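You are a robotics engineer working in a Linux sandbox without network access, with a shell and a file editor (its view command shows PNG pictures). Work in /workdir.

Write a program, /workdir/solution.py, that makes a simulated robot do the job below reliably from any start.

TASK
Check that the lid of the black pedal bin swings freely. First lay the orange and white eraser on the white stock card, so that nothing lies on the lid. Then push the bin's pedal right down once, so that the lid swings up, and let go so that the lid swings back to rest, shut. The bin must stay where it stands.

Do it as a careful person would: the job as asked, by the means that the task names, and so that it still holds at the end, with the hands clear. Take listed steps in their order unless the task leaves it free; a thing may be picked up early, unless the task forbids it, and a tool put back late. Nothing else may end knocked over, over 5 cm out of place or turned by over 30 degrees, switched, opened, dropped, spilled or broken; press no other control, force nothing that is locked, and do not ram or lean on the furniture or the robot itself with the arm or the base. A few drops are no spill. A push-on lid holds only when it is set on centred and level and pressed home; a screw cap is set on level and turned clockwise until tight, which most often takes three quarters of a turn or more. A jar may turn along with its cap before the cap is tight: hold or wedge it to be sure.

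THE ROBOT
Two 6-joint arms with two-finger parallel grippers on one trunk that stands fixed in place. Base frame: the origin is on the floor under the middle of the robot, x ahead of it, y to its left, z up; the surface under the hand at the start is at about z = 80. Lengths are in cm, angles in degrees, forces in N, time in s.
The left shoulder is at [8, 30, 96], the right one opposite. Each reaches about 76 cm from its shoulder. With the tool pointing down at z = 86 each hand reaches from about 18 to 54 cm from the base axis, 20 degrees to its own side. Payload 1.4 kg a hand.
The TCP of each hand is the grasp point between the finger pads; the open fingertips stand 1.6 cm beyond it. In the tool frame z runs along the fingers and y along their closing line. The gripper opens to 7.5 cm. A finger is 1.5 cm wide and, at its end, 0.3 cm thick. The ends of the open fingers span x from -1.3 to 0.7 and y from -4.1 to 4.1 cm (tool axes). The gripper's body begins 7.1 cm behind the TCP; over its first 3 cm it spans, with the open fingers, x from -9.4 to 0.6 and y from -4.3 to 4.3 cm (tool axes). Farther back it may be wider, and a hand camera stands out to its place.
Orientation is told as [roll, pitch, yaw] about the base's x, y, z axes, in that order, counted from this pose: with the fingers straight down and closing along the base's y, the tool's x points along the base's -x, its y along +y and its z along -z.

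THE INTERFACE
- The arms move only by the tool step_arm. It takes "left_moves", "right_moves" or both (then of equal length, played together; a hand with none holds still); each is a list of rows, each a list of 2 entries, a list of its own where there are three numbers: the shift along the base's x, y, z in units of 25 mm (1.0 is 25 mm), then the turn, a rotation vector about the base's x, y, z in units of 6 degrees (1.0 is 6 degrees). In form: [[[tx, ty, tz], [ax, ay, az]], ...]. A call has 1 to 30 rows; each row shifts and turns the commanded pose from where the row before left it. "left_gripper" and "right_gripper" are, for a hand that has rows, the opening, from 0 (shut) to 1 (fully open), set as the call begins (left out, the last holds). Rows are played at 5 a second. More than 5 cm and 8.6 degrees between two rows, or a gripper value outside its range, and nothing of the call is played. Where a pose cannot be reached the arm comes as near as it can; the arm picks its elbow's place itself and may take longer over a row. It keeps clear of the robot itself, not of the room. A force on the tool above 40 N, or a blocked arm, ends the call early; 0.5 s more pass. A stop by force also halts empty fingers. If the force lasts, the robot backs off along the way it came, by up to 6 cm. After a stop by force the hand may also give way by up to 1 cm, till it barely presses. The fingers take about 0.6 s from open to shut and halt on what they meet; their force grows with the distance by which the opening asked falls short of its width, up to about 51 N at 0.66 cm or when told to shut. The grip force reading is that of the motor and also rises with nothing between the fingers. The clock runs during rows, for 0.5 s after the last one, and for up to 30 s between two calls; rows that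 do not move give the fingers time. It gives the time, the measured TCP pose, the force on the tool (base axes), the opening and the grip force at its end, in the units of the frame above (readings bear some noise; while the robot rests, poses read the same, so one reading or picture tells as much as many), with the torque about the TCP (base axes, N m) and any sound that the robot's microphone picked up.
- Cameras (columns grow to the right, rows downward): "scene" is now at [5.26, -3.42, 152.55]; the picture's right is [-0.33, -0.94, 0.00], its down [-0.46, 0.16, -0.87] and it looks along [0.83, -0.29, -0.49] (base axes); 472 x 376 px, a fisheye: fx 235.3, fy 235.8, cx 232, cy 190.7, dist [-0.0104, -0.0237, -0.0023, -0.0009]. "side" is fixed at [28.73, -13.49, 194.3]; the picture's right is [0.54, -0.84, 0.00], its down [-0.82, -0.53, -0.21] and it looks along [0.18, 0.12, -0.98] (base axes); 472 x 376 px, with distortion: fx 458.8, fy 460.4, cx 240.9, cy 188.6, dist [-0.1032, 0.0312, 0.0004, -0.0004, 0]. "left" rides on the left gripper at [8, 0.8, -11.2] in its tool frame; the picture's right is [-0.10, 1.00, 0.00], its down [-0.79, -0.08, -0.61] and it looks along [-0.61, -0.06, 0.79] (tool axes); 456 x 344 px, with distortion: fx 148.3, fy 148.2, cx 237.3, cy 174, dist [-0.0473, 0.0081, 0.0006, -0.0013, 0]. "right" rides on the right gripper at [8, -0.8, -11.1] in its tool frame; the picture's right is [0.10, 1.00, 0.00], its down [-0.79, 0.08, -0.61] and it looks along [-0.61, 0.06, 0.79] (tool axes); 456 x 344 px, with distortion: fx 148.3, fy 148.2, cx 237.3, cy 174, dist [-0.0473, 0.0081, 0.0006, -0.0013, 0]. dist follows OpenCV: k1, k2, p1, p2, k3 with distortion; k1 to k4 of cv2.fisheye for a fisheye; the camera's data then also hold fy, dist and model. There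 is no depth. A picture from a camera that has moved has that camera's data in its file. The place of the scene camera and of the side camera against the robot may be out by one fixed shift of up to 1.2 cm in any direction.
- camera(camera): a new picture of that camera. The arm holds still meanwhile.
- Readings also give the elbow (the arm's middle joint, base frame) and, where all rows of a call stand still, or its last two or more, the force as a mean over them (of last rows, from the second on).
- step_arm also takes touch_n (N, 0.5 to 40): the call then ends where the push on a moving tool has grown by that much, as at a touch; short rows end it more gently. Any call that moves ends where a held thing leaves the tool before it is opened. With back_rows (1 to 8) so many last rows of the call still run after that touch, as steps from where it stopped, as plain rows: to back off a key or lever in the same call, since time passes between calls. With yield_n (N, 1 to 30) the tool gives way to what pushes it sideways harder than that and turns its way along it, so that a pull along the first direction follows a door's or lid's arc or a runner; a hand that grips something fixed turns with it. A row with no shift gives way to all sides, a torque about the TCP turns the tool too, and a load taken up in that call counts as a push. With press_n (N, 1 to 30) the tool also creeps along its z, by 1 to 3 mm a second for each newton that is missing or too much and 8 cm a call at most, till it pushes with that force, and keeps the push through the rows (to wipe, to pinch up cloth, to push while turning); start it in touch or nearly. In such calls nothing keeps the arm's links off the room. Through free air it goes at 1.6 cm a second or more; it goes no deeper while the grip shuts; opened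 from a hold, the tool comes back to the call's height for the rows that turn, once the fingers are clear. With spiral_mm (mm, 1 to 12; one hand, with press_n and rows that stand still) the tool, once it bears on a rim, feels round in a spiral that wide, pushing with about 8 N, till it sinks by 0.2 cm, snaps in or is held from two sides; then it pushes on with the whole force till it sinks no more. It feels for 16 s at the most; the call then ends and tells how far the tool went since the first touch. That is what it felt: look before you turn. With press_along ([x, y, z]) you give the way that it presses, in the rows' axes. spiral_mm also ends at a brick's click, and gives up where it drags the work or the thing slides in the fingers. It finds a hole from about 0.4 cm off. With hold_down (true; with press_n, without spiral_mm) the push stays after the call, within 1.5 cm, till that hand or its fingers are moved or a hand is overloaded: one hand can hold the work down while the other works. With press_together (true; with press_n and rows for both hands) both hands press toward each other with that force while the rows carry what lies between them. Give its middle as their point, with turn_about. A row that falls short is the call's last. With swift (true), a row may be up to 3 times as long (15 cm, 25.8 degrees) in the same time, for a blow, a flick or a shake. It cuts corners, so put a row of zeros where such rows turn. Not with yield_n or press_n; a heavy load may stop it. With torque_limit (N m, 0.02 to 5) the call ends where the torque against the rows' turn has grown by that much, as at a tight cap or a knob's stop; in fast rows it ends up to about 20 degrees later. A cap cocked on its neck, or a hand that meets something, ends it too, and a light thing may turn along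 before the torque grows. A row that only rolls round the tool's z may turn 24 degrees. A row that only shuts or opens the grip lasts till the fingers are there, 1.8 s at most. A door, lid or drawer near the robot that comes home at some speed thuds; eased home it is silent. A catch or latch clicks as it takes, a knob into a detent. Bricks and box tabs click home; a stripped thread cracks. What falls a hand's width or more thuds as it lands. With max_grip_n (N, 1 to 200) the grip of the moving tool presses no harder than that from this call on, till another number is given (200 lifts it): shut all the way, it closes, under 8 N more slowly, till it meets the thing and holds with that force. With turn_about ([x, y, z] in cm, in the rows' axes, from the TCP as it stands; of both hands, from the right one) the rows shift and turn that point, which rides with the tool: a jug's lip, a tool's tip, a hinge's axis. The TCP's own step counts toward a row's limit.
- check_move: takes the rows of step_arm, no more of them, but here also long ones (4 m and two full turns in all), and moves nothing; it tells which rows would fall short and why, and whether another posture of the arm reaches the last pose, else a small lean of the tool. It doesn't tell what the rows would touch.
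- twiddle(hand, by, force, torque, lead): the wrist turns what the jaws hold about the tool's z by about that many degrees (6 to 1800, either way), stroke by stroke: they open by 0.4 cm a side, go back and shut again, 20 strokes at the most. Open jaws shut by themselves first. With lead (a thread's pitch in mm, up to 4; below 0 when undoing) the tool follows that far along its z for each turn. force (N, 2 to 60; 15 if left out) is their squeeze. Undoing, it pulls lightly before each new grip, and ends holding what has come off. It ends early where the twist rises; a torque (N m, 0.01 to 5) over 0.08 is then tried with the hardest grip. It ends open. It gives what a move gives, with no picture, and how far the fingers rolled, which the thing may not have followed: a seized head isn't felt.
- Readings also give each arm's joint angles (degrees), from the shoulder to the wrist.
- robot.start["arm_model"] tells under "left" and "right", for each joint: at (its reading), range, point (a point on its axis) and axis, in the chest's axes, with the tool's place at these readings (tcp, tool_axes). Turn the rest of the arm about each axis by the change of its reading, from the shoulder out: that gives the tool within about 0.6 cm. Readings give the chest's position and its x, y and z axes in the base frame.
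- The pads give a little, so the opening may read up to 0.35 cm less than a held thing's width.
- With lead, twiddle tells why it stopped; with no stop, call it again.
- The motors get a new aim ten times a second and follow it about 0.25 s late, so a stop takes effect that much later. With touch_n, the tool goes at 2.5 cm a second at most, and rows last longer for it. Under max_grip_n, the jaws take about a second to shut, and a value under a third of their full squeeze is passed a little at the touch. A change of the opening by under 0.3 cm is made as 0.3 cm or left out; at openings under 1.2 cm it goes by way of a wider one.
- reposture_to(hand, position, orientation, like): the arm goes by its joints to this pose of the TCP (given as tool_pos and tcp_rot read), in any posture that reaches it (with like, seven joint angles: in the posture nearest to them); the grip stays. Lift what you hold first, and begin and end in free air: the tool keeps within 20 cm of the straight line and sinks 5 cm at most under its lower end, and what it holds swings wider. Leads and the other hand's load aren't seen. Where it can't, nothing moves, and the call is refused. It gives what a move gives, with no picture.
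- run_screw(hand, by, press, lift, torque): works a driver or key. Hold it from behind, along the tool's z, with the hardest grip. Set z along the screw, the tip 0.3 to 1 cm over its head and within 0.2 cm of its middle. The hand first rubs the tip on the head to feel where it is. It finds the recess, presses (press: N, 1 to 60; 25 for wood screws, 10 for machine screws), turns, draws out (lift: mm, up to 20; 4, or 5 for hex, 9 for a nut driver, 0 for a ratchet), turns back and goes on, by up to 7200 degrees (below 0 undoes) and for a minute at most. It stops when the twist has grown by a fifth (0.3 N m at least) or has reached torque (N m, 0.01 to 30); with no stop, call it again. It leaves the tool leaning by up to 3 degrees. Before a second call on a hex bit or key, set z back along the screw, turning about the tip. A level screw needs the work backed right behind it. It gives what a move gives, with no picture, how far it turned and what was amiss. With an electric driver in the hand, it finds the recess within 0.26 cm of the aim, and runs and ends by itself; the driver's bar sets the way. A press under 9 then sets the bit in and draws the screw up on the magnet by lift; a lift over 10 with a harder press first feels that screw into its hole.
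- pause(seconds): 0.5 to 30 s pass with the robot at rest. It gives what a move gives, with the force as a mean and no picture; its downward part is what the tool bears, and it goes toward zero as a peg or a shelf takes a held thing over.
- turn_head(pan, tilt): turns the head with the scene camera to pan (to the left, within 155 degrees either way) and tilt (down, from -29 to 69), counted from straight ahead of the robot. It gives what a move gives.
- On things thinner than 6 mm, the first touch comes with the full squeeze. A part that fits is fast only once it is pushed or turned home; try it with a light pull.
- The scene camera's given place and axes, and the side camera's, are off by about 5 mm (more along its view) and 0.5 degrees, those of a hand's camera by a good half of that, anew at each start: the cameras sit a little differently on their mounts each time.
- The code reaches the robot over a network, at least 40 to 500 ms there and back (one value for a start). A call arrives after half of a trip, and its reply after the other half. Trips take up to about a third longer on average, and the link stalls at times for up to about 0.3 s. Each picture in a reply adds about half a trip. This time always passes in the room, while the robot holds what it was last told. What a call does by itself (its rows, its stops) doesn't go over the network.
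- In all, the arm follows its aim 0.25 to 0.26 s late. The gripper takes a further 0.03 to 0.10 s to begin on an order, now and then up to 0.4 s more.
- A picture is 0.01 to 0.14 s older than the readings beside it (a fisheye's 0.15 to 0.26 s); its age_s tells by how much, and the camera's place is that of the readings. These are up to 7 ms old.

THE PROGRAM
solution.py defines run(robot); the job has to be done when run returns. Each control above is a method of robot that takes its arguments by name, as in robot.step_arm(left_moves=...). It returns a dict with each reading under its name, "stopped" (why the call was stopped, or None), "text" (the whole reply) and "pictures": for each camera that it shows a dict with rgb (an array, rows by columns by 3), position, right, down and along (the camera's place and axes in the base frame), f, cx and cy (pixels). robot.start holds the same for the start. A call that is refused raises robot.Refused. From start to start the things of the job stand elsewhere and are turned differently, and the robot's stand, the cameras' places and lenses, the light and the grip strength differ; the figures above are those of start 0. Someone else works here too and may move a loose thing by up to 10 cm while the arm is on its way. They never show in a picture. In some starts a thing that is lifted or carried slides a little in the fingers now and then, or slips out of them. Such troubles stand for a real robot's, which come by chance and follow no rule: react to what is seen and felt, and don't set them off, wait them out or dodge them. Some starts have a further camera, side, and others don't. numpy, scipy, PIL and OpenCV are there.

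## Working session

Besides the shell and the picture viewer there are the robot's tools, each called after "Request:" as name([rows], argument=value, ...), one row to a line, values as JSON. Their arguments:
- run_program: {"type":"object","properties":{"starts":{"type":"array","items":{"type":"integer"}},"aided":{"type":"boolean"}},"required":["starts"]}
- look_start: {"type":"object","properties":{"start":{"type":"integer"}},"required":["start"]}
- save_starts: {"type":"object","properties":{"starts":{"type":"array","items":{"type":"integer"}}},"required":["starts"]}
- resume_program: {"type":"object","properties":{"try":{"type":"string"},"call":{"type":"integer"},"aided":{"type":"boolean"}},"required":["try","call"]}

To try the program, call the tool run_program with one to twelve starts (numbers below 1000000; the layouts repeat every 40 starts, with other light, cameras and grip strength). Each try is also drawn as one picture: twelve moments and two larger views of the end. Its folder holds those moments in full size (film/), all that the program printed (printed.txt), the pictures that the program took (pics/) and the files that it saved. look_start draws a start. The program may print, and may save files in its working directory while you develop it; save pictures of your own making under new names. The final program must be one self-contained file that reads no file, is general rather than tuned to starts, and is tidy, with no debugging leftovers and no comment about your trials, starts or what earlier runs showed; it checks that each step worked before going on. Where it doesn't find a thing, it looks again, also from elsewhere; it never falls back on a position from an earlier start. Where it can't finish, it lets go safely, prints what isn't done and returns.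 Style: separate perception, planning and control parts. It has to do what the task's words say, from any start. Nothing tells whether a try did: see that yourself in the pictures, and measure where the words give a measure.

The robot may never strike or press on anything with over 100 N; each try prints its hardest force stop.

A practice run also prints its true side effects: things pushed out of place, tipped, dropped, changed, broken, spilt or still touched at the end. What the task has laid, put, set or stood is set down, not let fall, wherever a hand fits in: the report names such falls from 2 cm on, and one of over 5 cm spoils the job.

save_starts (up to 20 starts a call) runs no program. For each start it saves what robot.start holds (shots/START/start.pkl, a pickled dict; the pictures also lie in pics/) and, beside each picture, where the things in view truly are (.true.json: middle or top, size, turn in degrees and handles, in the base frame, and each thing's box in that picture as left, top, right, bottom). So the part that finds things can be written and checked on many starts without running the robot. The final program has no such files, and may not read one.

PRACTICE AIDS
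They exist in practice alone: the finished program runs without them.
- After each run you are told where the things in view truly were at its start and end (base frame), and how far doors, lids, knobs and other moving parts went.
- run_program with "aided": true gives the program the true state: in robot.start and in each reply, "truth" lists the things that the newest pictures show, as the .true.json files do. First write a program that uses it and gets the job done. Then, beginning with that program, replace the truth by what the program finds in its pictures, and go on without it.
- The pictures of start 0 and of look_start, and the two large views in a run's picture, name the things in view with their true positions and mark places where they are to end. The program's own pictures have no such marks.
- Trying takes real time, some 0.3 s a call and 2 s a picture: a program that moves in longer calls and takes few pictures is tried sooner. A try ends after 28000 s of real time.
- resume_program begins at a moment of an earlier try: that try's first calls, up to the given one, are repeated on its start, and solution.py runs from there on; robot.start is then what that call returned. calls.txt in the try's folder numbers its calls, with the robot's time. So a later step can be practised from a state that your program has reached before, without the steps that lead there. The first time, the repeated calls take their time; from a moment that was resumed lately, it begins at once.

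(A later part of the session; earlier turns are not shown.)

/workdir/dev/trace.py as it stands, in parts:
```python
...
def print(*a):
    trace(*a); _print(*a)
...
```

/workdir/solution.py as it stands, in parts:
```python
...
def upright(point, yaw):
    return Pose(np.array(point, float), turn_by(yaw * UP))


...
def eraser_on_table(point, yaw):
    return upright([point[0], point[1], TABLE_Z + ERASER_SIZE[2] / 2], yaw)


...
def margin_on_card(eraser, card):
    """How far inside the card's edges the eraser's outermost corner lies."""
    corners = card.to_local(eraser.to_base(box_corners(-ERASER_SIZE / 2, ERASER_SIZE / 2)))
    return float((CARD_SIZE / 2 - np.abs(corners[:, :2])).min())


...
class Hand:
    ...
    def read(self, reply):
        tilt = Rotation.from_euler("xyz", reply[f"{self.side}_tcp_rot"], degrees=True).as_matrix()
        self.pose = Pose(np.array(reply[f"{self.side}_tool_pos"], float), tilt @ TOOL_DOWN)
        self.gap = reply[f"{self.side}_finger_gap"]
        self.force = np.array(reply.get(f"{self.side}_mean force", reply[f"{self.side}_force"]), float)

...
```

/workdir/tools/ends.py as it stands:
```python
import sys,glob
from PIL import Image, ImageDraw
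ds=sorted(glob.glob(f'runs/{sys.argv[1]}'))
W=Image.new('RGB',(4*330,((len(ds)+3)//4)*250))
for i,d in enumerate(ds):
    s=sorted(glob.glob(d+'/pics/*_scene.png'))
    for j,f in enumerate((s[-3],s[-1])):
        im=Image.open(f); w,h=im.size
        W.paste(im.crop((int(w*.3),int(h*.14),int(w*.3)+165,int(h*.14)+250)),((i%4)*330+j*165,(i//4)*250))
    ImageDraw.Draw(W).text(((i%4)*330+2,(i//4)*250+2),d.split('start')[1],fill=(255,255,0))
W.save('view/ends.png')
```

View /workdir/view/ends.png

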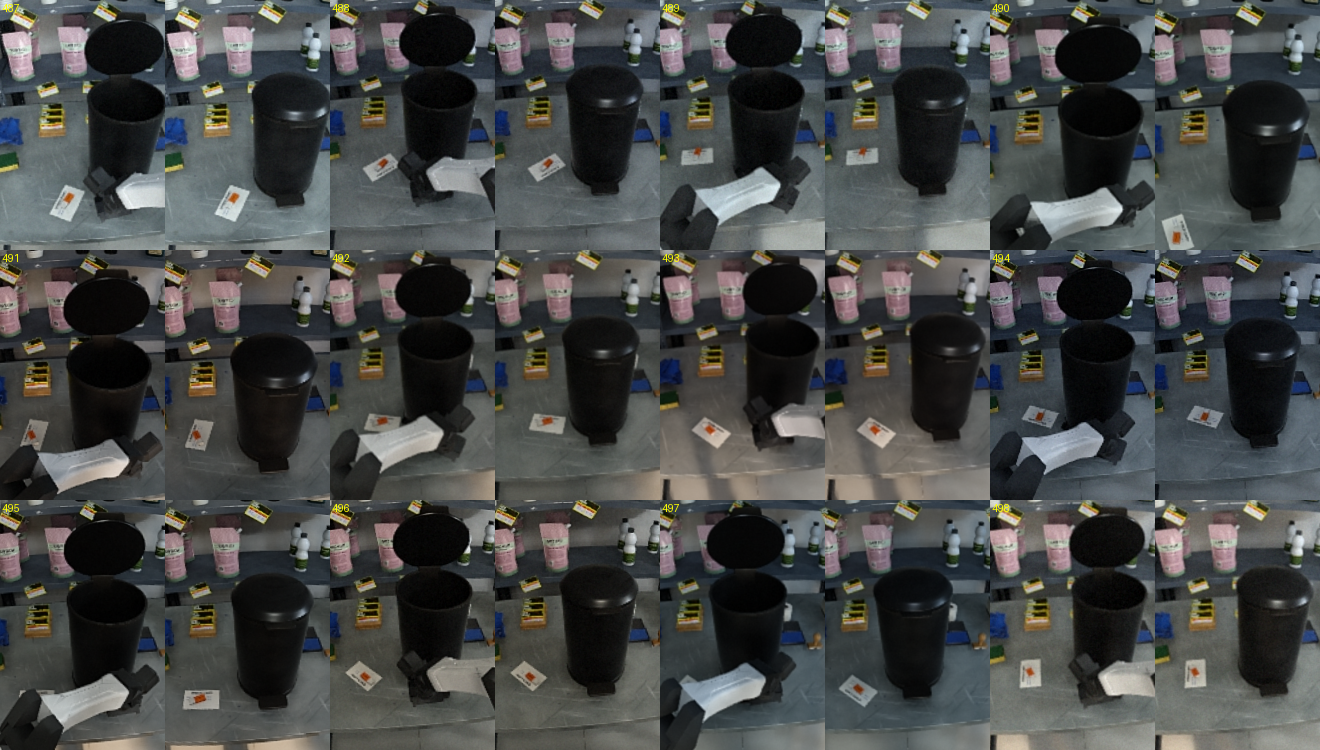

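View /workdir/view/g.png

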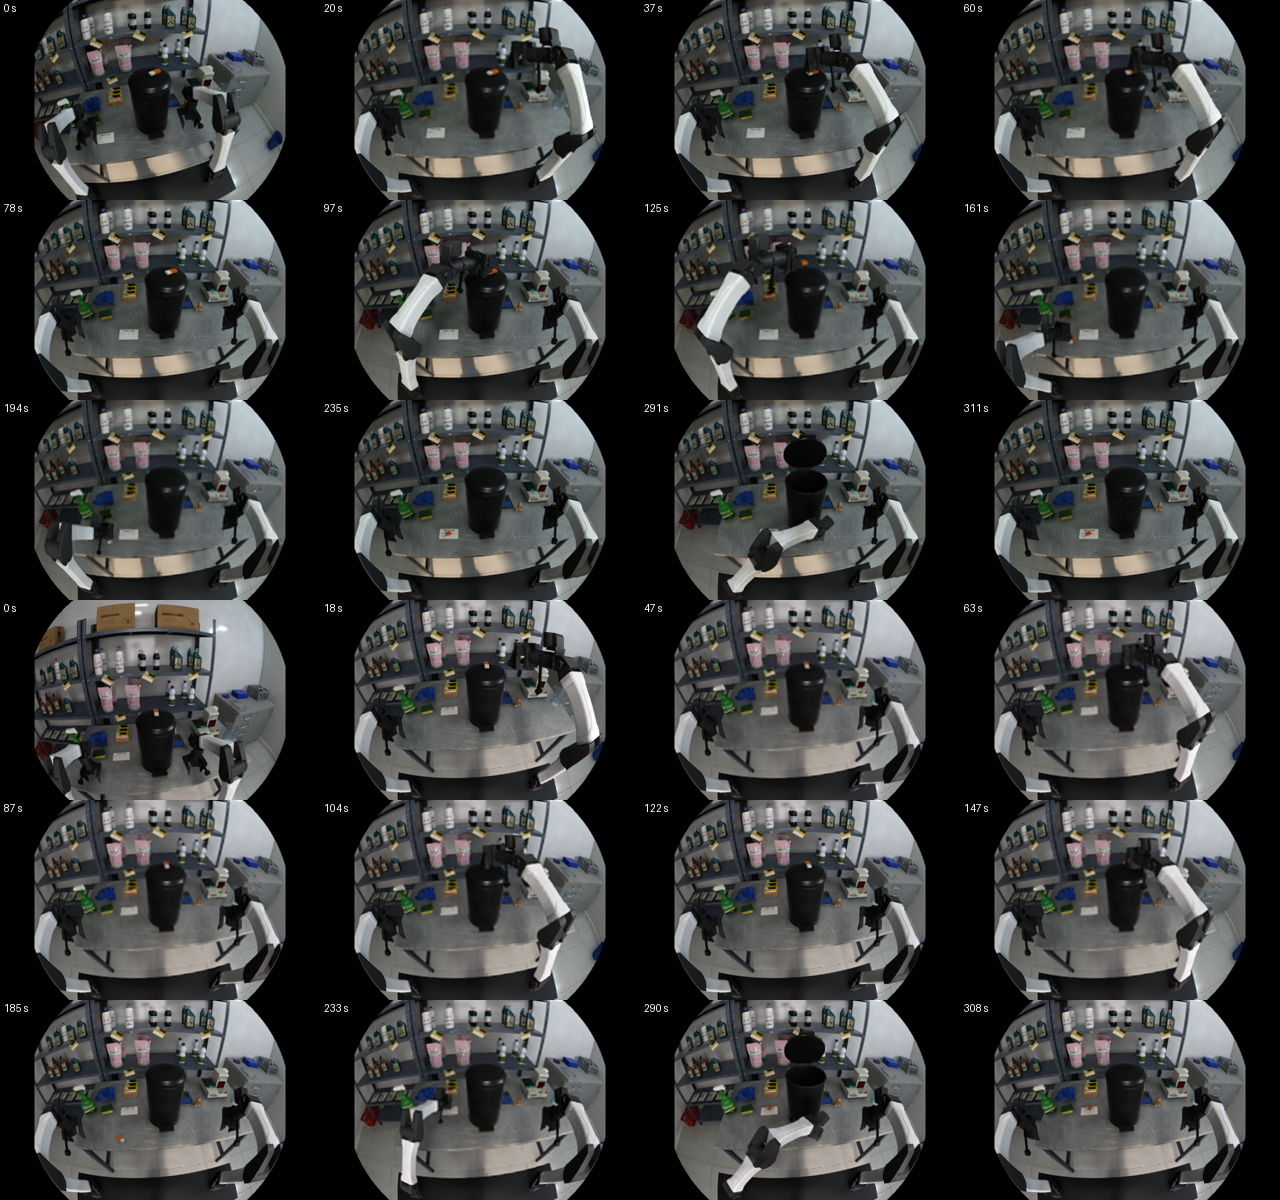

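Request:
run_program(starts=[500,501,502,505,506,509,510,513,515,517,518,520])

```text
start 500: the program ran to its end; ended at 136 s after 85 calls; force stops 0; side effects: none; picture: runs/048_start500/film.png
truly, at the start (base frame, cm): eraser middle [51.6, -5.6, 119.3], turned 109.0 degrees; stock card middle [48.9, 16.0, 80.0], turned -23.0 degrees; pedal middle [41.5, -5.0, 83.9], turned to -0.0 degrees (shut 0.0, open 6.0); rubber stamp middle [63.0, -33.0, 83.9], turned -90.0 degrees; sponge middle [63.0, 38.0, 81.6]; pedal bin middle [55.0, -5.0, 97.2], turned -90.0 degrees; spray bottle middle [62.5, 53.0, 93.5], turned -70.0 degrees; ink pad middle [72.0, -24.0, 80.8], turned -90.0 degrees; pedal bin lid middle [54.9, -5.0, 116.3], turned to -0.0 degrees (shut 0.0, open 94.0); print key middle [71.2, -56.6, 85.2], slid to -0.0 (shut 0.0, open 0.3); price card middle [80.3, 20.0, 84.4], turned -90.0 degrees; clear key middle [71.2, -59.8, 85.2], slid to -0.0 (shut 0.0, open 0.3); microfibre cloth middle [81.2, 42.7, 81.9], its own corners [[85.3, 53.1, 80.3], [90.8, 40.3, 80.3], [73.9, 35.5, 80.3], [81.5, 48.3, 84.5]], 32% lying open; label roll middle [83.0, -24.0, 83.1], turned -90.0 degrees; power slider middle [70.1, -62.9, 85.6], slid to 0.0 (shut 0.0, open 1.6)
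truly, at the end (base frame, cm): eraser middle [49.3, 16.4, 80.7], turned 162.0 degrees; stock card middle [48.9, 16.0, 80.0], turned -23.0 degrees; pedal middle [41.5, -5.0, 83.9], turned to -0.0 degrees (shut 0.0, open 6.0); spray bottle middle [62.5, 53.0, 93.5], turned -70.0 degrees; sponge middle [63.0, 38.0, 81.6]; rubber stamp middle [63.0, -33.0, 83.9], turned -90.0 degrees; pedal bin middle [55.0, -5.0, 97.2], turned -90.0 degrees; pedal bin lid middle [54.9, -5.0, 116.3], turned to -0.0 degrees (shut 0.0, open 94.0)
truly, parts that move: pedal turns from 0 (shut) to 6 (open) degrees: -0 at the start, -0 to 6.5 on the way, -0 at the end; pedal bin lid turns from 0 (shut) to 94 (open) degrees: -0 at the start, -0 to 40.2 on the way, -0 at the end; print key slides from 0 (shut) to 3 (open) mm: -0 at the start, -0 to -0 on the way, -0 at the end; clear key slides from 0 (shut) to 3 (open) mm: -0 at the start, -0 to -0 on the way, -0 at the end; power slider slides from 0 (shut) to 16 (open) mm: 0 at the start, 0 to 0 on the way, 0 at the end
Done: the eraser lies on the card, and the lid swung up and fell shut again.

start 501: the program ran to its end; ended at 168 s after 85 calls; force stops 0; side effects: none; picture: runs/048_start501/film.png
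truly, at the start (base frame, cm): eraser middle [57.8, -11.4, 119.4], turned 153.0 degrees; stock card middle [59.1, 11.8, 80.0], turned -61.0 degrees; pedal middle [46.5, -10.0, 83.9], turned to -0.0 degrees (shut 0.0, open 6.0); pedal bin middle [60.0, -10.0, 97.2], turned -90.0 degrees; sponge middle [68.0, 33.0, 81.6]; rubber stamp middle [68.0, -38.0, 83.9], turned -90.0 degrees; spray bottle middle [67.5, 48.0, 93.5], turned -70.0 degrees; ink pad middle [77.0, -29.0, 80.8], turned -90.0 degrees; spray bottle trigger middle [66.2, 51.4, 102.5], turned to -0.0 degrees (shut 0.0, open 20.0); pedal bin lid middle [59.9, -10.0, 116.3], turned to -0.0 degrees (shut 0.0, open 94.0)
truly, at the end (base frame, cm): eraser middle [60.6, 12.5, 80.7], turned 149.0 degrees; stock card middle [59.1, 12.2, 80.0], turned -61.0 degrees; pedal middle [46.5, -10.0, 83.9], turned to -0.0 degrees (shut 0.0, open 6.0); spray bottle trigger middle [66.2, 51.4, 102.5], turned to -0.0 degrees (shut 0.0, open 20.0); spray bottle middle [67.5, 48.0, 93.5], turned -70.0 degrees; rubber stamp middle [68.0, -38.0, 83.9], turned -90.0 degrees; sponge middle [68.0, 33.0, 81.6]; pedal bin middle [60.0, -10.0, 97.2], turned -90.0 degrees; pedal bin lid middle [59.9, -10.0, 116.3], turned to -0.0 degrees (shut 0.0, open 94.0)
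truly, parts that move: pedal turns from 0 (shut) to 6 (open) degrees: -0 at the start, -0 to 6.5 on the way, -0 at the end; spray bottle trigger turns from 0 (shut) to 20 (open) degrees: -0 at the start, -0 to -0 on the way, -0 at the end; pedal bin lid turns from 0 (shut) to 94 (open) degrees: -0 at the start, -0 to 31.4 on the way, -0 at the end
Done: the eraser lies on the card, and the lid swung up and fell shut again.

start 502: the program ran to its end; ended at 141 s after 93 calls; force stops 0; side effects: none; picture: runs/048_start502/film.png
truly, at the start (base frame, cm): eraser middle [60.5, -2.3, 119.4], turned -17.0 degrees; stock card middle [48.9, 18.4, 80.0], turned -138.0 degrees; pedal middle [46.5, -5.0, 83.9], turned to -0.0 degrees (shut 0.0, open 6.0); rubber stamp middle [68.0, -33.0, 83.9], turned -90.0 degrees; sponge middle [68.0, 38.0, 81.6]; pedal bin middle [60.0, -5.0, 97.2], turned -90.0 degrees; spray bottle middle [67.5, 53.0, 93.5], turned -70.0 degrees; ink pad middle [77.0, -24.0, 80.8], turned -90.0 degrees; spray bottle trigger middle [66.2, 56.4, 102.5], turned to -0.0 degrees (shut 0.0, open 20.0); pedal bin lid middle [59.9, -5.0, 116.3], turned to -0.0 degrees (shut 0.0, open 94.0)
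truly, at the end (base frame, cm): eraser middle [49.5, 18.4, 80.7], turned 7.0 degrees; stock card middle [49.2, 18.3, 80.0], turned -137.0 degrees; pedal middle [46.5, -5.0, 83.9], turned to -0.0 degrees (shut 0.0, open 6.0); spray bottle trigger middle [66.2, 56.4, 102.5], turned to -0.0 degrees (shut 0.0, open 20.0); spray bottle middle [67.5, 53.0, 93.5], turned -70.0 degrees; rubber stamp middle [68.0, -33.0, 83.9], turned -90.0 degrees; sponge middle [68.0, 38.0, 81.6]
truly, parts that move: pedal turns from 0 (shut) to 6 (open) degrees: -0 at the start, -0 to 6.5 on the way, -0 at the end; spray bottle trigger turns from 0 (shut) to 20 (open) degrees: -0 at the start, -0 to -0 on the way, -0 at the end; pedal bin lid turns from 0 (shut) to 94 (open) degrees: -0 at the start, -0 to 34.6 on the way, -0 at the end
Done: the eraser lies on the card, and the lid swung up and fell shut again.

start 505: the program ran to its end; ended at 157 s after 95 calls; force stops 0; side effects: none; picture: runs/048_start505/film.png
truly, at the start (base frame, cm): eraser middle [52.0, -12.3, 119.4], turned 164.0 degrees; stock card middle [50.3, 12.9, 80.0], turned 107.0 degrees; pedal middle [36.5, -10.0, 83.9], turned to -0.0 degrees (shut 0.0, open 6.0); sponge middle [58.0, 33.0, 81.6]; rubber stamp middle [58.0, -38.0, 83.9], turned -90.0 degrees; pedal bin middle [50.0, -10.0, 97.2], turned -90.0 degrees; spray bottle middle [57.5, 48.0, 93.5], turned -70.0 degrees; ink pad middle [67.0, -29.0, 80.8], turned -90.0 degrees; spray bottle trigger middle [56.2, 51.4, 102.5], turned to -0.0 degrees (shut 0.0, open 20.0); pedal bin lid middle [49.9, -10.0, 116.3], turned to -0.0 degrees (shut 0.0, open 94.0); microfibre cloth middle [76.2, 37.7, 81.9], its own corners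 [[80.3, 48.1, 80.3], [85.8, 35.3, 80.3], [68.9, 30.5, 80.3], [76.5, 43.3, 84.5]], 32% lying open; price card middle [75.3, 15.0, 84.4], turned -90.0 degrees; label roll middle [78.0, -29.0, 83.1], turned -90.0 degrees; print key middle [66.2, -61.6, 85.2], slid to -0.0 (shut 0.0, open 0.3); label station lid middle [76.0, -53.5, 88.5], turned to -0.0 degrees (shut 0.0, open 105.0); price card middle [80.3, 15.0, 84.4], turned -90.0 degrees
truly, at the end (base frame, cm): eraser middle [49.6, 15.1, 80.7], turned -153.0 degrees; stock card middle [50.2, 12.8, 80.0], turned 107.0 degrees; pedal middle [36.5, -10.0, 83.9], turned to -0.0 degrees (shut 0.0, open 6.0); spray bottle trigger middle [56.2, 51.4, 102.5], turned to -0.0 degrees (shut 0.0, open 20.0); spray bottle middle [57.5, 48.0, 93.5], turned -70.0 degrees; rubber stamp middle [58.0, -38.0, 83.9], turned -90.0 degrees; sponge middle [58.0, 33.0, 81.6]; pedal bin middle [50.0, -10.0, 97.2], turned -90.0 degrees; pedal bin lid middle [49.9, -10.0, 116.3], turned to -0.0 degrees (shut 0.0, open 94.0); ink pad middle [67.0, -29.0, 80.8], turned -90.0 degrees; print key middle [66.2, -61.6, 85.2], slid to -0.0 (shut 0.0, open 0.3)
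truly, parts that move: pedal turns from 0 (shut) to 6 (open) degrees: -0 at the start, -0 to 6.5 on the way, -0 at the end; spray bottle trigger turns from 0 (shut) to 20 (open) degrees: -0 at the start, -0 to -0 on the way, -0 at the end; pedal bin lid turns from 0 (shut) to 94 (open) degrees: -0 at the start, -0 to 31.6 on the way, -0 at the end; print key slides from 0 (shut) to 3 (open) mm: -0 at the start, -0 to -0 on the way, -0 at the end; label station lid turns from 0 (shut) to 105 (open) degrees: -0 at the start, -0 to -0 on the way, -0 at the end; clear key slides from 0 (shut) to 3 (open) mm: -0 at the start, -0 to -0 on the way, -0 at the end
Done: the eraser lies on the card, and the lid swung up and fell shut again.

start 506: the program ran to its end; ended at 225 s after 131 calls; force stops 0; side effects: none; picture: runs/048_start506/film.png
truly, at the start (base frame, cm): eraser middle [56.3, -4.1, 119.5], turned 13.0 degrees; stock card middle [58.1, 22.2, 80.0], turned 104.0 degrees; pedal middle [41.5, -5.0, 83.9], turned to -0.0 degrees (shut 0.0, open 6.0); rubber stamp middle [63.0, -33.0, 83.9], turned -90.0 degrees; sponge middle [63.0, 38.0, 81.6]; pedal bin middle [55.0, -5.0, 97.2], turned -90.0 degrees; ink pad middle [72.0, -24.0, 80.8], turned -90.0 degrees; spray bottle middle [62.5, 53.0, 93.5], turned -70.0 degrees; spray bottle trigger middle [61.2, 56.4, 102.5], turned to -0.0 degrees (shut 0.0, open 20.0); pedal bin lid middle [54.9, -5.0, 116.3], turned to -0.0 degrees (shut 0.0, open 94.0); print key middle [71.2, -56.6, 85.2], slid to -0.0 (shut 0.0, open 0.3); price card middle [80.3, 20.0, 84.4], turned -90.0 degrees; clear key middle [71.2, -59.8, 85.2], slid to -0.0 (shut 0.0, open 0.3); microfibre cloth middle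 [81.2, 42.7, 81.9], its own corners [[85.3, 53.1, 80.3], [90.8, 40.3, 80.3], [73.9, 35.5, 80.3], [81.5, 48.3, 84.5]], 32% lying open; label roll middle [83.0, -24.0, 83.1], turned -90.0 degrees; power slider middle [70.1, -62.9, 85.6], slid to 0.0 (shut 0.0, open 1.6)
truly, at the end (base frame, cm): eraser middle [57.6, 22.6, 80.7], turned -52.0 degrees; stock card middle [57.9, 22.0, 80.0], turned 104.0 degrees; pedal middle [41.5, -5.0, 83.9], turned to -0.0 degrees (shut 0.0, open 6.0); spray bottle trigger middle [61.2, 56.4, 102.5], turned to -0.0 degrees (shut 0.0, open 20.0); spray bottle middle [62.5, 53.0, 93.5], turned -70.0 degrees; rubber stamp middle [63.0, -33.0, 83.9], turned -90.0 degrees; sponge middle [63.0, 38.0, 81.6]; pedal bin middle [55.0, -5.0, 97.2], turned -90.0 degrees; pedal bin lid middle [54.9, -5.0, 116.3], turned to -0.0 degrees (shut 0.0, open 94.0)
truly, parts that move: pedal turns from 0 (shut) to 6 (open) degrees: -0 at the start, -0 to 6.5 on the way, -0 at the end; spray bottle trigger turns from 0 (shut) to 20 (open) degrees: -0 at the start, -0 to -0 on the way, -0 at the end; pedal bin lid turns from 0 (shut) to 94 (open) degrees: -0 at the start, -0 to 32.5 on the way, -0 at the end; print key slides from 0 (shut) to 3 (open) mm: -0 at the start, -0 to -0 on the way, -0 at the end; clear key slides from 0 (shut) to 3 (open) mm: -0 at the start, -0 to -0 on the way, -0 at the end; power slider slides from 0 (shut) to 16 (open) mm: 0 at the start, 0 to 0 on the way, 0 at the end
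Done: the eraser lies on the card, and the lid swung up and fell shut again.

start 509: the program ran to its end; ended at 159 s after 93 calls; force stops 0; side effects: none; picture: runs/048_start509/film.png
truly, at the start (base frame, cm): eraser middle [54.3, -9.1, 119.5], turned -130.0 degrees; stock card middle [48.8, 10.8, 80.0], turned -87.0 degrees; pedal middle [41.5, -10.0, 83.9], turned to -0.0 degrees (shut 0.0, open 6.0); sponge middle [63.0, 33.0, 81.6]; rubber stamp middle [63.0, -38.0, 83.9], turned -90.0 degrees; pedal bin middle [55.0, -10.0, 97.2], turned -90.0 degrees; spray bottle middle [62.5, 48.0, 93.5], turned -70.0 degrees; ink pad middle [72.0, -29.0, 80.8], turned -90.0 degrees; spray bottle trigger middle [61.2, 51.4, 102.5], turned to -0.0 degrees (shut 0.0, open 20.0); pedal bin lid middle [54.9, -10.0, 116.3], turned to -0.0 degrees (shut 0.0, open 94.0); microfibre cloth middle [81.2, 37.7, 81.9], its own corners [[85.3, 48.1, 80.3], [90.8, 35.3, 80.3], [73.9, 30.5, 80.3], [81.5, 43.3, 84.5]], 32% lying open; price card middle [80.3, 15.0, 84.4], turned -90.0 degrees; label roll middle [83.0, -29.0, 83.1], turned -90.0 degrees; print key middle [71.2, -61.6, 85.2], slid to -0.0 (shut 0.0, open 0.3)
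truly, at the end (base frame, cm): eraser middle [48.7, 10.6, 80.7], turned -143.0 degrees; stock card middle [48.9, 11.0, 80.0], turned -87.0 degrees; pedal middle [41.5, -10.0, 83.9], turned to -0.0 degrees (shut 0.0, open 6.0); spray bottle trigger middle [61.2, 51.4, 102.5], turned to -0.0 degrees (shut 0.0, open 20.0); spray bottle middle [62.5, 48.0, 93.5], turned -70.0 degrees; rubber stamp middle [63.0, -38.0, 83.9], turned -90.0 degrees; sponge middle [63.0, 33.0, 81.6]; pedal bin middle [55.0, -10.0, 97.2], turned -90.0 degrees; pedal bin lid middle [54.9, -10.0, 116.3], turned to -0.0 degrees (shut 0.0, open 94.0); ink pad middle [72.0, -29.0, 80.8], turned -90.0 degrees
truly, parts that move: pedal turns from 0 (shut) to 6 (open) degrees: -0 at the start, -0 to 6.5 on the way, -0 at the end; spray bottle trigger turns from 0 (shut) to 20 (open) degrees: -0 at the start, -0 to -0 on the way, -0 at the end; pedal bin lid turns from 0 (shut) to 94 (open) degrees: -0 at the start, -0 to 25.1 on the way, -0 at the end; print key slides from 0 (shut) to 3 (open) mm: -0 at the start, -0 to -0 on the way, -0 at the end
Done: the eraser lies on the card, and the lid swung up and fell shut again.

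start 510: the program ran to its end; ended at 148 s after 93 calls; force stops 0; side effects: none; picture: runs/048_start510/film.png
truly, at the start (base frame, cm): eraser middle [54.8, -17.0, 119.4], turned 50.0 degrees; stock card middle [43.9, 7.5, 80.0], turned -127.0 degrees; pedal middle [41.5, -15.0, 83.9], turned to -0.0 degrees (shut 0.0, open 6.0); sponge middle [63.0, 28.0, 81.6]; spray bottle middle [62.5, 43.0, 93.5], turned -70.0 degrees; pedal bin middle [55.0, -15.0, 97.2], turned -90.0 degrees; spray bottle trigger middle [61.2, 46.4, 102.5], turned to -0.0 degrees (shut 0.0, open 20.0); rubber stamp middle [63.0, -43.0, 83.9], turned -90.0 degrees; pedal bin lid middle [54.9, -15.0, 116.3], turned to -0.0 degrees (shut 0.0, open 94.0); ink pad middle [72.0, -34.0, 80.8], turned -90.0 degrees; microfibre cloth middle [81.2, 32.7, 81.9], its own corners [[85.3, 43.1, 80.3], [90.8, 30.3, 80.3], [73.9, 25.5, 80.3], [81.5, 38.3, 84.5]], 32% lying open
truly, at the end (base frame, cm): eraser middle [43.2, 7.2, 80.7], turned 44.0 degrees; stock card middle [43.9, 7.5, 80.0], turned -127.0 degrees; pedal middle [41.5, -15.0, 83.9], turned to -0.0 degrees (shut 0.0, open 6.0); spray bottle trigger middle [61.2, 46.4, 102.5], turned to -0.0 degrees (shut 0.0, open 20.0); spray bottle middle [62.5, 43.0, 93.5], turned -70.0 degrees; pedal bin middle [55.0, -15.0, 97.2], turned -90.0 degrees; rubber stamp middle [63.0, -43.0, 83.9], turned -90.0 degrees; pedal bin lid middle [54.9, -15.0, 116.3], turned to -0.0 degrees (shut 0.0, open 94.0); sponge middle [63.0, 28.0, 81.6]; ink pad middle [72.0, -34.0, 80.8], turned -90.0 degrees
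truly, parts that move: pedal turns from 0 (shut) to 6 (open) degrees: -0 at the start, -0 to 6.5 on the way, -0 at the end; spray bottle trigger turns from 0 (shut) to 20 (open) degrees: -0 at the start, -0 to -0 on the way, -0 at the end; pedal bin lid turns from 0 (shut) to 94 (open) degrees: -0 at the start, -0 to 35.5 on the way, -0 at the end
Done: the eraser lies on the card, and the lid swung up and fell shut again.

start 513: the program ran to its end; ended at 161 s after 91 calls; force stops 0; side effects: none; picture: runs/048_start513/film.png
truly, at the start (base frame, cm): eraser middle [51.6, -10.3, 119.3], turned 120.0 degrees; stock card middle [62.0, 11.7, 80.0], turned 157.0 degrees; pedal middle [41.5, -10.0, 83.9], turned to -0.0 degrees (shut 0.0, open 6.0); sponge middle [63.0, 33.0, 81.6]; pedal bin middle [55.0, -10.0, 97.2], turned -90.0 degrees; rubber stamp middle [63.0, -38.0, 83.9], turned -90.0 degrees; spray bottle middle [62.5, 48.0, 93.5], turned -70.0 degrees; ink pad middle [72.0, -29.0, 80.8], turned -90.0 degrees; pedal bin lid middle [54.9, -10.0, 116.3], turned to -0.0 degrees (shut 0.0, open 94.0); microfibre cloth middle [81.2, 37.7, 81.9], its own corners [[85.3, 48.1, 80.3], [90.8, 35.3, 80.3], [73.9, 30.5, 80.3], [81.5, 43.3, 84.5]], 32% lying open; price card middle [80.3, 15.0, 84.4], turned -90.0 degrees; label roll middle [83.0, -29.0, 83.1], turned -90.0 degrees
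truly, at the end (base frame, cm): eraser middle [62.8, 11.1, 80.7], turned 161.0 degrees; stock card middle [61.9, 11.4, 80.0], turned 157.0 degrees; pedal middle [41.5, -10.0, 83.9], turned to -0.0 degrees (shut 0.0, open 6.0); spray bottle middle [62.5, 48.0, 93.5], turned -70.0 degrees; rubber stamp middle [63.0, -38.0, 83.9], turned -90.0 degrees; sponge middle [63.0, 33.0, 81.6]; pedal bin middle [55.0, -10.0, 97.2], turned -90.0 degrees; pedal bin lid middle [54.9, -10.0, 116.3], turned to -0.0 degrees (shut 0.0, open 94.0); ink pad middle [72.0, -29.0, 80.8], turned -90.0 degrees
truly, parts that move: pedal turns from 0 (shut) to 6 (open) degrees: -0 at the start, -0 to 6.5 on the way, -0 at the end; pedal bin lid turns from 0 (shut) to 94 (open) degrees: -0 at the start, -0 to 46.4 on the way, -0 at the end
Done: the eraser lies on the card, and the lid swung up and fell shut again.

start 515: the program ran to its end; ended at 197 s after 119 calls; force stops 0; side effects: none; picture: runs/048_start515/film.png
truly, at the start (base frame, cm): eraser middle [55.4, -10.4, 119.5], turned 148.0 degrees; stock card middle [40.9, 10.7, 80.0], turned 62.0 degrees; pedal middle [41.5, -10.0, 83.9], turned to -0.0 degrees (shut 0.0, open 6.0); sponge middle [63.0, 33.0, 81.6]; pedal bin middle [55.0, -10.0, 97.2], turned -90.0 degrees; spray bottle middle [62.5, 48.0, 93.5], turned -70.0 degrees; ink pad middle [72.0, -29.0, 80.8], turned -90.0 degrees; spray bottle trigger middle [61.2, 51.4, 102.5], turned to -0.0 degrees (shut 0.0, open 20.0); pedal bin lid middle [54.9, -10.0, 116.3], turned to -0.0 degrees (shut 0.0, open 94.0); microfibre cloth middle [81.2, 37.7, 81.9], its own corners [[85.3, 48.1, 80.3], [90.8, 35.3, 80.3], [73.9, 30.5, 80.3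], [81.5, 43.3, 84.5]], 32% lying open; price card middle [80.3, 15.0, 84.4], turned -90.0 degrees; label roll middle [83.0, -29.0, 83.1], turned -90.0 degrees; print key middle [71.2, -61.6, 85.2], slid to -0.0 (shut 0.0, open 0.3)
truly, at the end (base frame, cm): eraser middle [42.0, 10.9, 80.7], turned 151.0 degrees; stock card middle [42.9, 10.4, 80.0], turned 62.0 degrees; pedal middle [41.5, -10.0, 83.9], turned to -0.0 degrees (shut 0.0, open 6.0); spray bottle trigger middle [61.2, 51.4, 102.5], turned to -0.0 degrees (shut 0.0, open 20.0); spray bottle middle [62.5, 48.0, 93.5], turned -70.0 degrees; rubber stamp middle [63.0, -38.0, 83.9], turned -90.0 degrees; sponge middle [63.0, 33.0, 81.6]; pedal bin middle [55.0, -10.0, 97.2], turned -90.0 degrees; pedal bin lid middle [54.9, -10.0, 116.3], turned to -0.0 degrees (shut 0.0, open 94.0); ink pad middle [72.0, -29.0, 80.8], turned -90.0 degrees
truly, parts that move: pedal turns from 0 (shut) to 6 (open) degrees: -0 at the start, -0 to 6.5 on the way, -0 at the end; spray bottle trigger turns from 0 (shut) to 20 (open) degrees: -0 at the start, -0 to -0 on the way, -0 at the end; pedal bin lid turns from 0 (shut) to 94 (open) degrees: -0 at the start, -0 to 46.6 on the way, -0 at the end; print key slides from 0 (shut) to 3 (open) mm: -0 at the start, -0 to -0 on the way, -0 at the end
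Done: the eraser lies on the card, and the lid swung up and fell shut again.

start 517: the program ran to its end; ended at 167 s after 94 calls; force stops 0; side effects: none; picture: runs/048_start517/film.png
truly, at the start (base frame, cm): eraser middle [56.8, -10.2, 119.5], turned -133.0 degrees; stock card middle [42.5, 12.7, 80.0], turned 87.0 degrees; pedal middle [41.5, -10.0, 83.9], turned to -0.0 degrees (shut 0.0, open 6.0); sponge middle [63.0, 33.0, 81.6]; pedal bin middle [55.0, -10.0, 97.2], turned -90.0 degrees; rubber stamp middle [63.0, -38.0, 83.9], turned -90.0 degrees; spray bottle middle [62.5, 48.0, 93.5], turned -70.0 degrees; ink pad middle [72.0, -29.0, 80.8], turned -90.0 degrees; spray bottle trigger middle [61.2, 51.4, 102.5], turned to -0.0 degrees (shut 0.0, open 20.0); pedal bin lid middle [54.9, -10.0, 116.3], turned to -0.0 degrees (shut 0.0, open 94.0); microfibre cloth middle [81.2, 37.7, 81.9], its own corners [[85.3, 48.1, 80.3], [90.8, 35.3, 80.3], [73.9, 30.5, 80.3], [81.5, 43.3, 84.5]], 32% lying open; price card middle [80.3, 15.0, 84.4], turned -90.0 degrees; label roll middle [83.0, -29.0, 83.1], turned -90.0 degrees; print key middle [71.2, -61.6, 85.2], slid to -0.0 (shut 0.0, open 0.3)
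truly, at the end (base frame, cm): eraser middle [41.7, 12.5, 80.7], turned -119.0 degrees; stock card middle [42.3, 12.8, 80.0], turned 87.0 degrees; pedal middle [41.5, -10.0, 83.9], turned to -0.0 degrees (shut 0.0, open 6.0); spray bottle trigger middle [61.2, 51.4, 102.5], turned to -0.0 degrees (shut 0.0, open 20.0); spray bottle middle [62.5, 48.0, 93.5], turned -70.0 degrees; rubber stamp middle [63.0, -38.0, 83.9], turned -90.0 degrees; sponge middle [63.0, 33.0, 81.6]; pedal bin middle [55.0, -10.0, 97.2], turned -90.0 degrees; pedal bin lid middle [54.9, -10.0, 116.3], turned to -0.0 degrees (shut 0.0, open 94.0); ink pad middle [72.0, -29.0, 80.8], turned -90.0 degrees
truly, parts that move: pedal turns from 0 (shut) to 6 (open) degrees: -0 at the start, -0 to 6.5 on the way, -0 at the end; spray bottle trigger turns from 0 (shut) to 20 (open) degrees: -0 at the start, -0 to -0 on the way, -0 at the end; pedal bin lid turns from 0 (shut) to 94 (open) degrees: -0 at the start, -0 to 40.5 on the way, -0 at the end; print key slides from 0 (shut) to 3 (open) mm: -0 at the start, -0 to -0 on the way, -0 at the end
Done: the eraser lies on the card, and the lid swung up and fell shut again.

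start 518: the program ran to its end; ended at 187 s after 106 calls; force stops 0; side effects: none; picture: runs/048_start518/film.png
truly, at the start (base frame, cm): eraser middle [55.2, -13.7, 119.3], turned 3.0 degrees; stock card middle [45.6, 23.7, 80.0], turned 65.0 degrees; pedal middle [41.5, -10.0, 83.9], turned to -0.0 degrees (shut 0.0, open 6.0); sponge middle [63.0, 33.0, 81.6]; pedal bin middle [55.0, -10.0, 97.2], turned -90.0 degrees; rubber stamp middle [63.0, -38.0, 83.9], turned -90.0 degrees; spray bottle middle [62.5, 48.0, 93.5], turned -70.0 degrees; ink pad middle [72.0, -29.0, 80.8], turned -90.0 degrees; spray bottle trigger middle [61.2, 51.4, 102.5], turned to -0.0 degrees (shut 0.0, open 20.0); pedal bin lid middle [54.9, -10.0, 116.3], turned to -0.0 degrees (shut 0.0, open 94.0); microfibre cloth middle [81.2, 37.7, 81.9], its own corners [[85.3, 48.1, 80.3], [90.8, 35.3, 80.3], [73.9, 30.5, 80.3], [81.5, 43.3, 84.5]], 32% lying open; label roll middle [83.0, -29.0, 83.1], turned -90.0 degrees; price card middle [80.3, 15.0, 84.4], turned -90.0 degrees; print key middle [71.2, -61.6, 85.2], slid to -0.0 (shut 0.0, open 0.3)
truly, at the end (base frame, cm): eraser middle [46.5, 24.4, 80.7], turned 52.0 degrees; stock card middle [45.6, 23.5, 80.0], turned 65.0 degrees; pedal middle [41.5, -10.0, 83.9], turned to -0.0 degrees (shut 0.0, open 6.0); spray bottle trigger middle [61.2, 51.4, 102.5], turned to -0.0 degrees (shut 0.0, open 20.0); spray bottle middle [62.5, 48.0, 93.5], turned -70.0 degrees; rubber stamp middle [63.0, -38.0, 83.9], turned -90.0 degrees; sponge middle [63.0, 33.0, 81.6]; pedal bin middle [55.0, -10.0, 97.2], turned -90.0 degrees; pedal bin lid middle [54.9, -10.0, 116.3], turned to -0.0 degrees (shut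 0.0, open 94.0); ink pad middle [72.0, -29.0, 80.8], turned -90.0 degrees
truly, parts that move: pedal turns from 0 (shut) to 6 (open) degrees: -0 at the start, -0 to 6.5 on the way, -0 at the end; spray bottle trigger turns from 0 (shut) to 20 (open) degrees: -0 at the start, -0 to -0 on the way, -0 at the end; pedal bin lid turns from 0 (shut) to 94 (open) degrees: -0 at the start, -0 to 37.6 on the way, -0 at the end; print key slides from 0 (shut) to 3 (open) mm: -0 at the start, -0 to -0 on the way, -0 at the end
Trying again: the eraser isn't where it was.
Done: the eraser lies on the card, and the lid swung up and fell shut again.

start 520: the program ran to its end; ended at 161 s after 88 calls; force stops 0; side effects: none; picture: runs/048_start520/film.png
truly, at the start (base frame, cm): eraser middle [58.0, -8.6, 119.4], turned 155.0 degrees; stock card middle [57.1, 16.0, 80.0], turned -111.0 degrees; pedal middle [46.5, -10.0, 83.9], turned to -0.0 degrees (shut 0.0, open 6.0); pedal bin middle [60.0, -10.0, 97.2], turned -90.0 degrees; sponge middle [68.0, 33.0, 81.6]; rubber stamp middle [68.0, -38.0, 83.9], turned -90.0 degrees; spray bottle middle [67.5, 48.0, 93.5], turned -70.0 degrees; ink pad middle [77.0, -29.0, 80.8], turned -90.0 degrees; spray bottle trigger middle [66.2, 51.4, 102.5], turned to -0.0 degrees (shut 0.0, open 20.0); pedal bin lid middle [59.9, -10.0, 116.3], turned to -0.0 degrees (shut 0.0, open 94.0)
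truly, at the end (base frame, cm): eraser middle [57.4, 15.8, 80.7], turned 165.0 degrees; stock card middle [57.0, 16.0, 80.0], turned -111.0 degrees; pedal middle [46.5, -10.0, 83.9], turned to -0.0 degrees (shut 0.0, open 6.0); spray bottle trigger middle [66.2, 51.4, 102.5], turned to -0.0 degrees (shut 0.0, open 20.0); spray bottle middle [67.5, 48.0, 93.5], turned -70.0 degrees; rubber stamp middle [68.0, -38.0, 83.9], turned -90.0 degrees; sponge middle [68.0, 33.0, 81.6]; pedal bin middle [60.0, -10.0, 97.2], turned -90.0 degrees; pedal bin lid middle [59.9, -10.0, 116.3], turned to -0.0 degrees (shut 0.0, open 94.0)
truly, parts that move: pedal turns from 0 (shut) to 6 (open) degrees: -0 at the start, -0 to 6.5 on the way, -0 at the end; spray bottle trigger turns from 0 (shut) to 20 (open) degrees: -0 at the start, -0 to -0 on the way, -0 at the end; pedal bin lid turns from 0 (shut) to 94 (open) degrees: -0 at the start, -0 to 50.8 on the way, -0 at the end
Done: the eraser lies on the card, and the lid swung up and fell shut again.
```

```bash
cd /workdir; python3 tools/ends.py '048_*'; python3 - <<'E'
exec(open('tools/env.py').read())
D={500:(49.3,16.4,162,48.9,16,-23),501:(60.6,12.5,149,59.1,12.2,-61),502:(49.5,18.4,7,49.2,18.3,-137),505:(49.6,15.1,-153,50.2,12.8,107),506:(57.6,22.6,-52,57.9,22,104),509:(48.7,10.6,-143,48.9,11,-87),510:(43.2,7.2,44,43.9,7.5,-127),513:(62.8,11.1,161,61.9,11.4,157),515:(42,10.9,151,42.9,10.4,62),517:(41.7,12.5,-119,42.3,12.8,87),518:(46.5,24.4,52,45.6,23.5,65),520:(57.4,15.8,165,57,16,-111)}
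print({k:round(margin_on_card(eraser_on_table(d[:2],d[2]),upright([d[3],d[4],80],d[5])),1) for k,d in D.items()})
E
cmp solution.py /tmp/solution_047.py && cmp solution.py runs/048_start520/solution.py && echo "final file = tried file"; grep -n "open(\|pickle\|truth\|trace(" solution.py; grep -c "print(" solution.py
```

```text
{500: 1.9, 501: -0.2, 502: 1.0, 505: 0.5, 506: 1.4, 509: 0.4, 510: 1.9, 513: 2.2, 515: -0.3, 517: 0.9, 518: 1.6, 520: 0.2}
final file = tried file
7
```

View /workdir/view/ends.png

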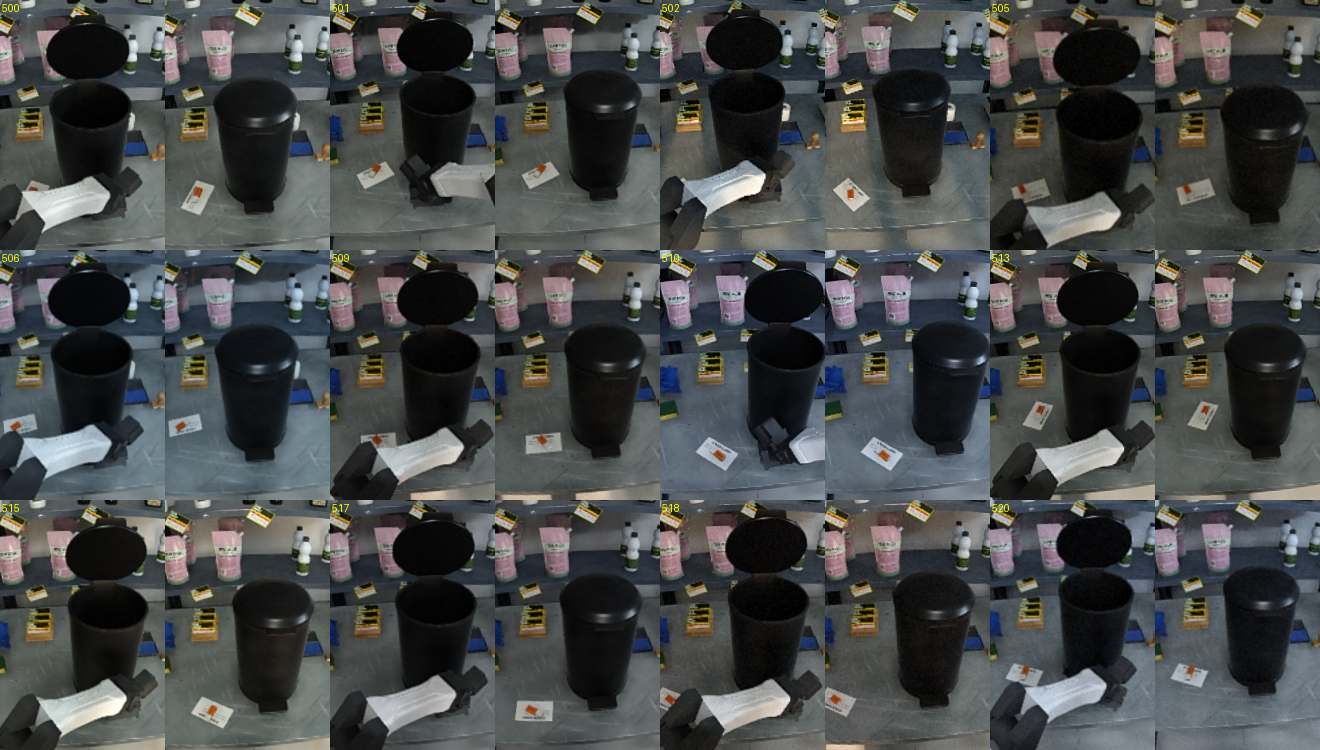

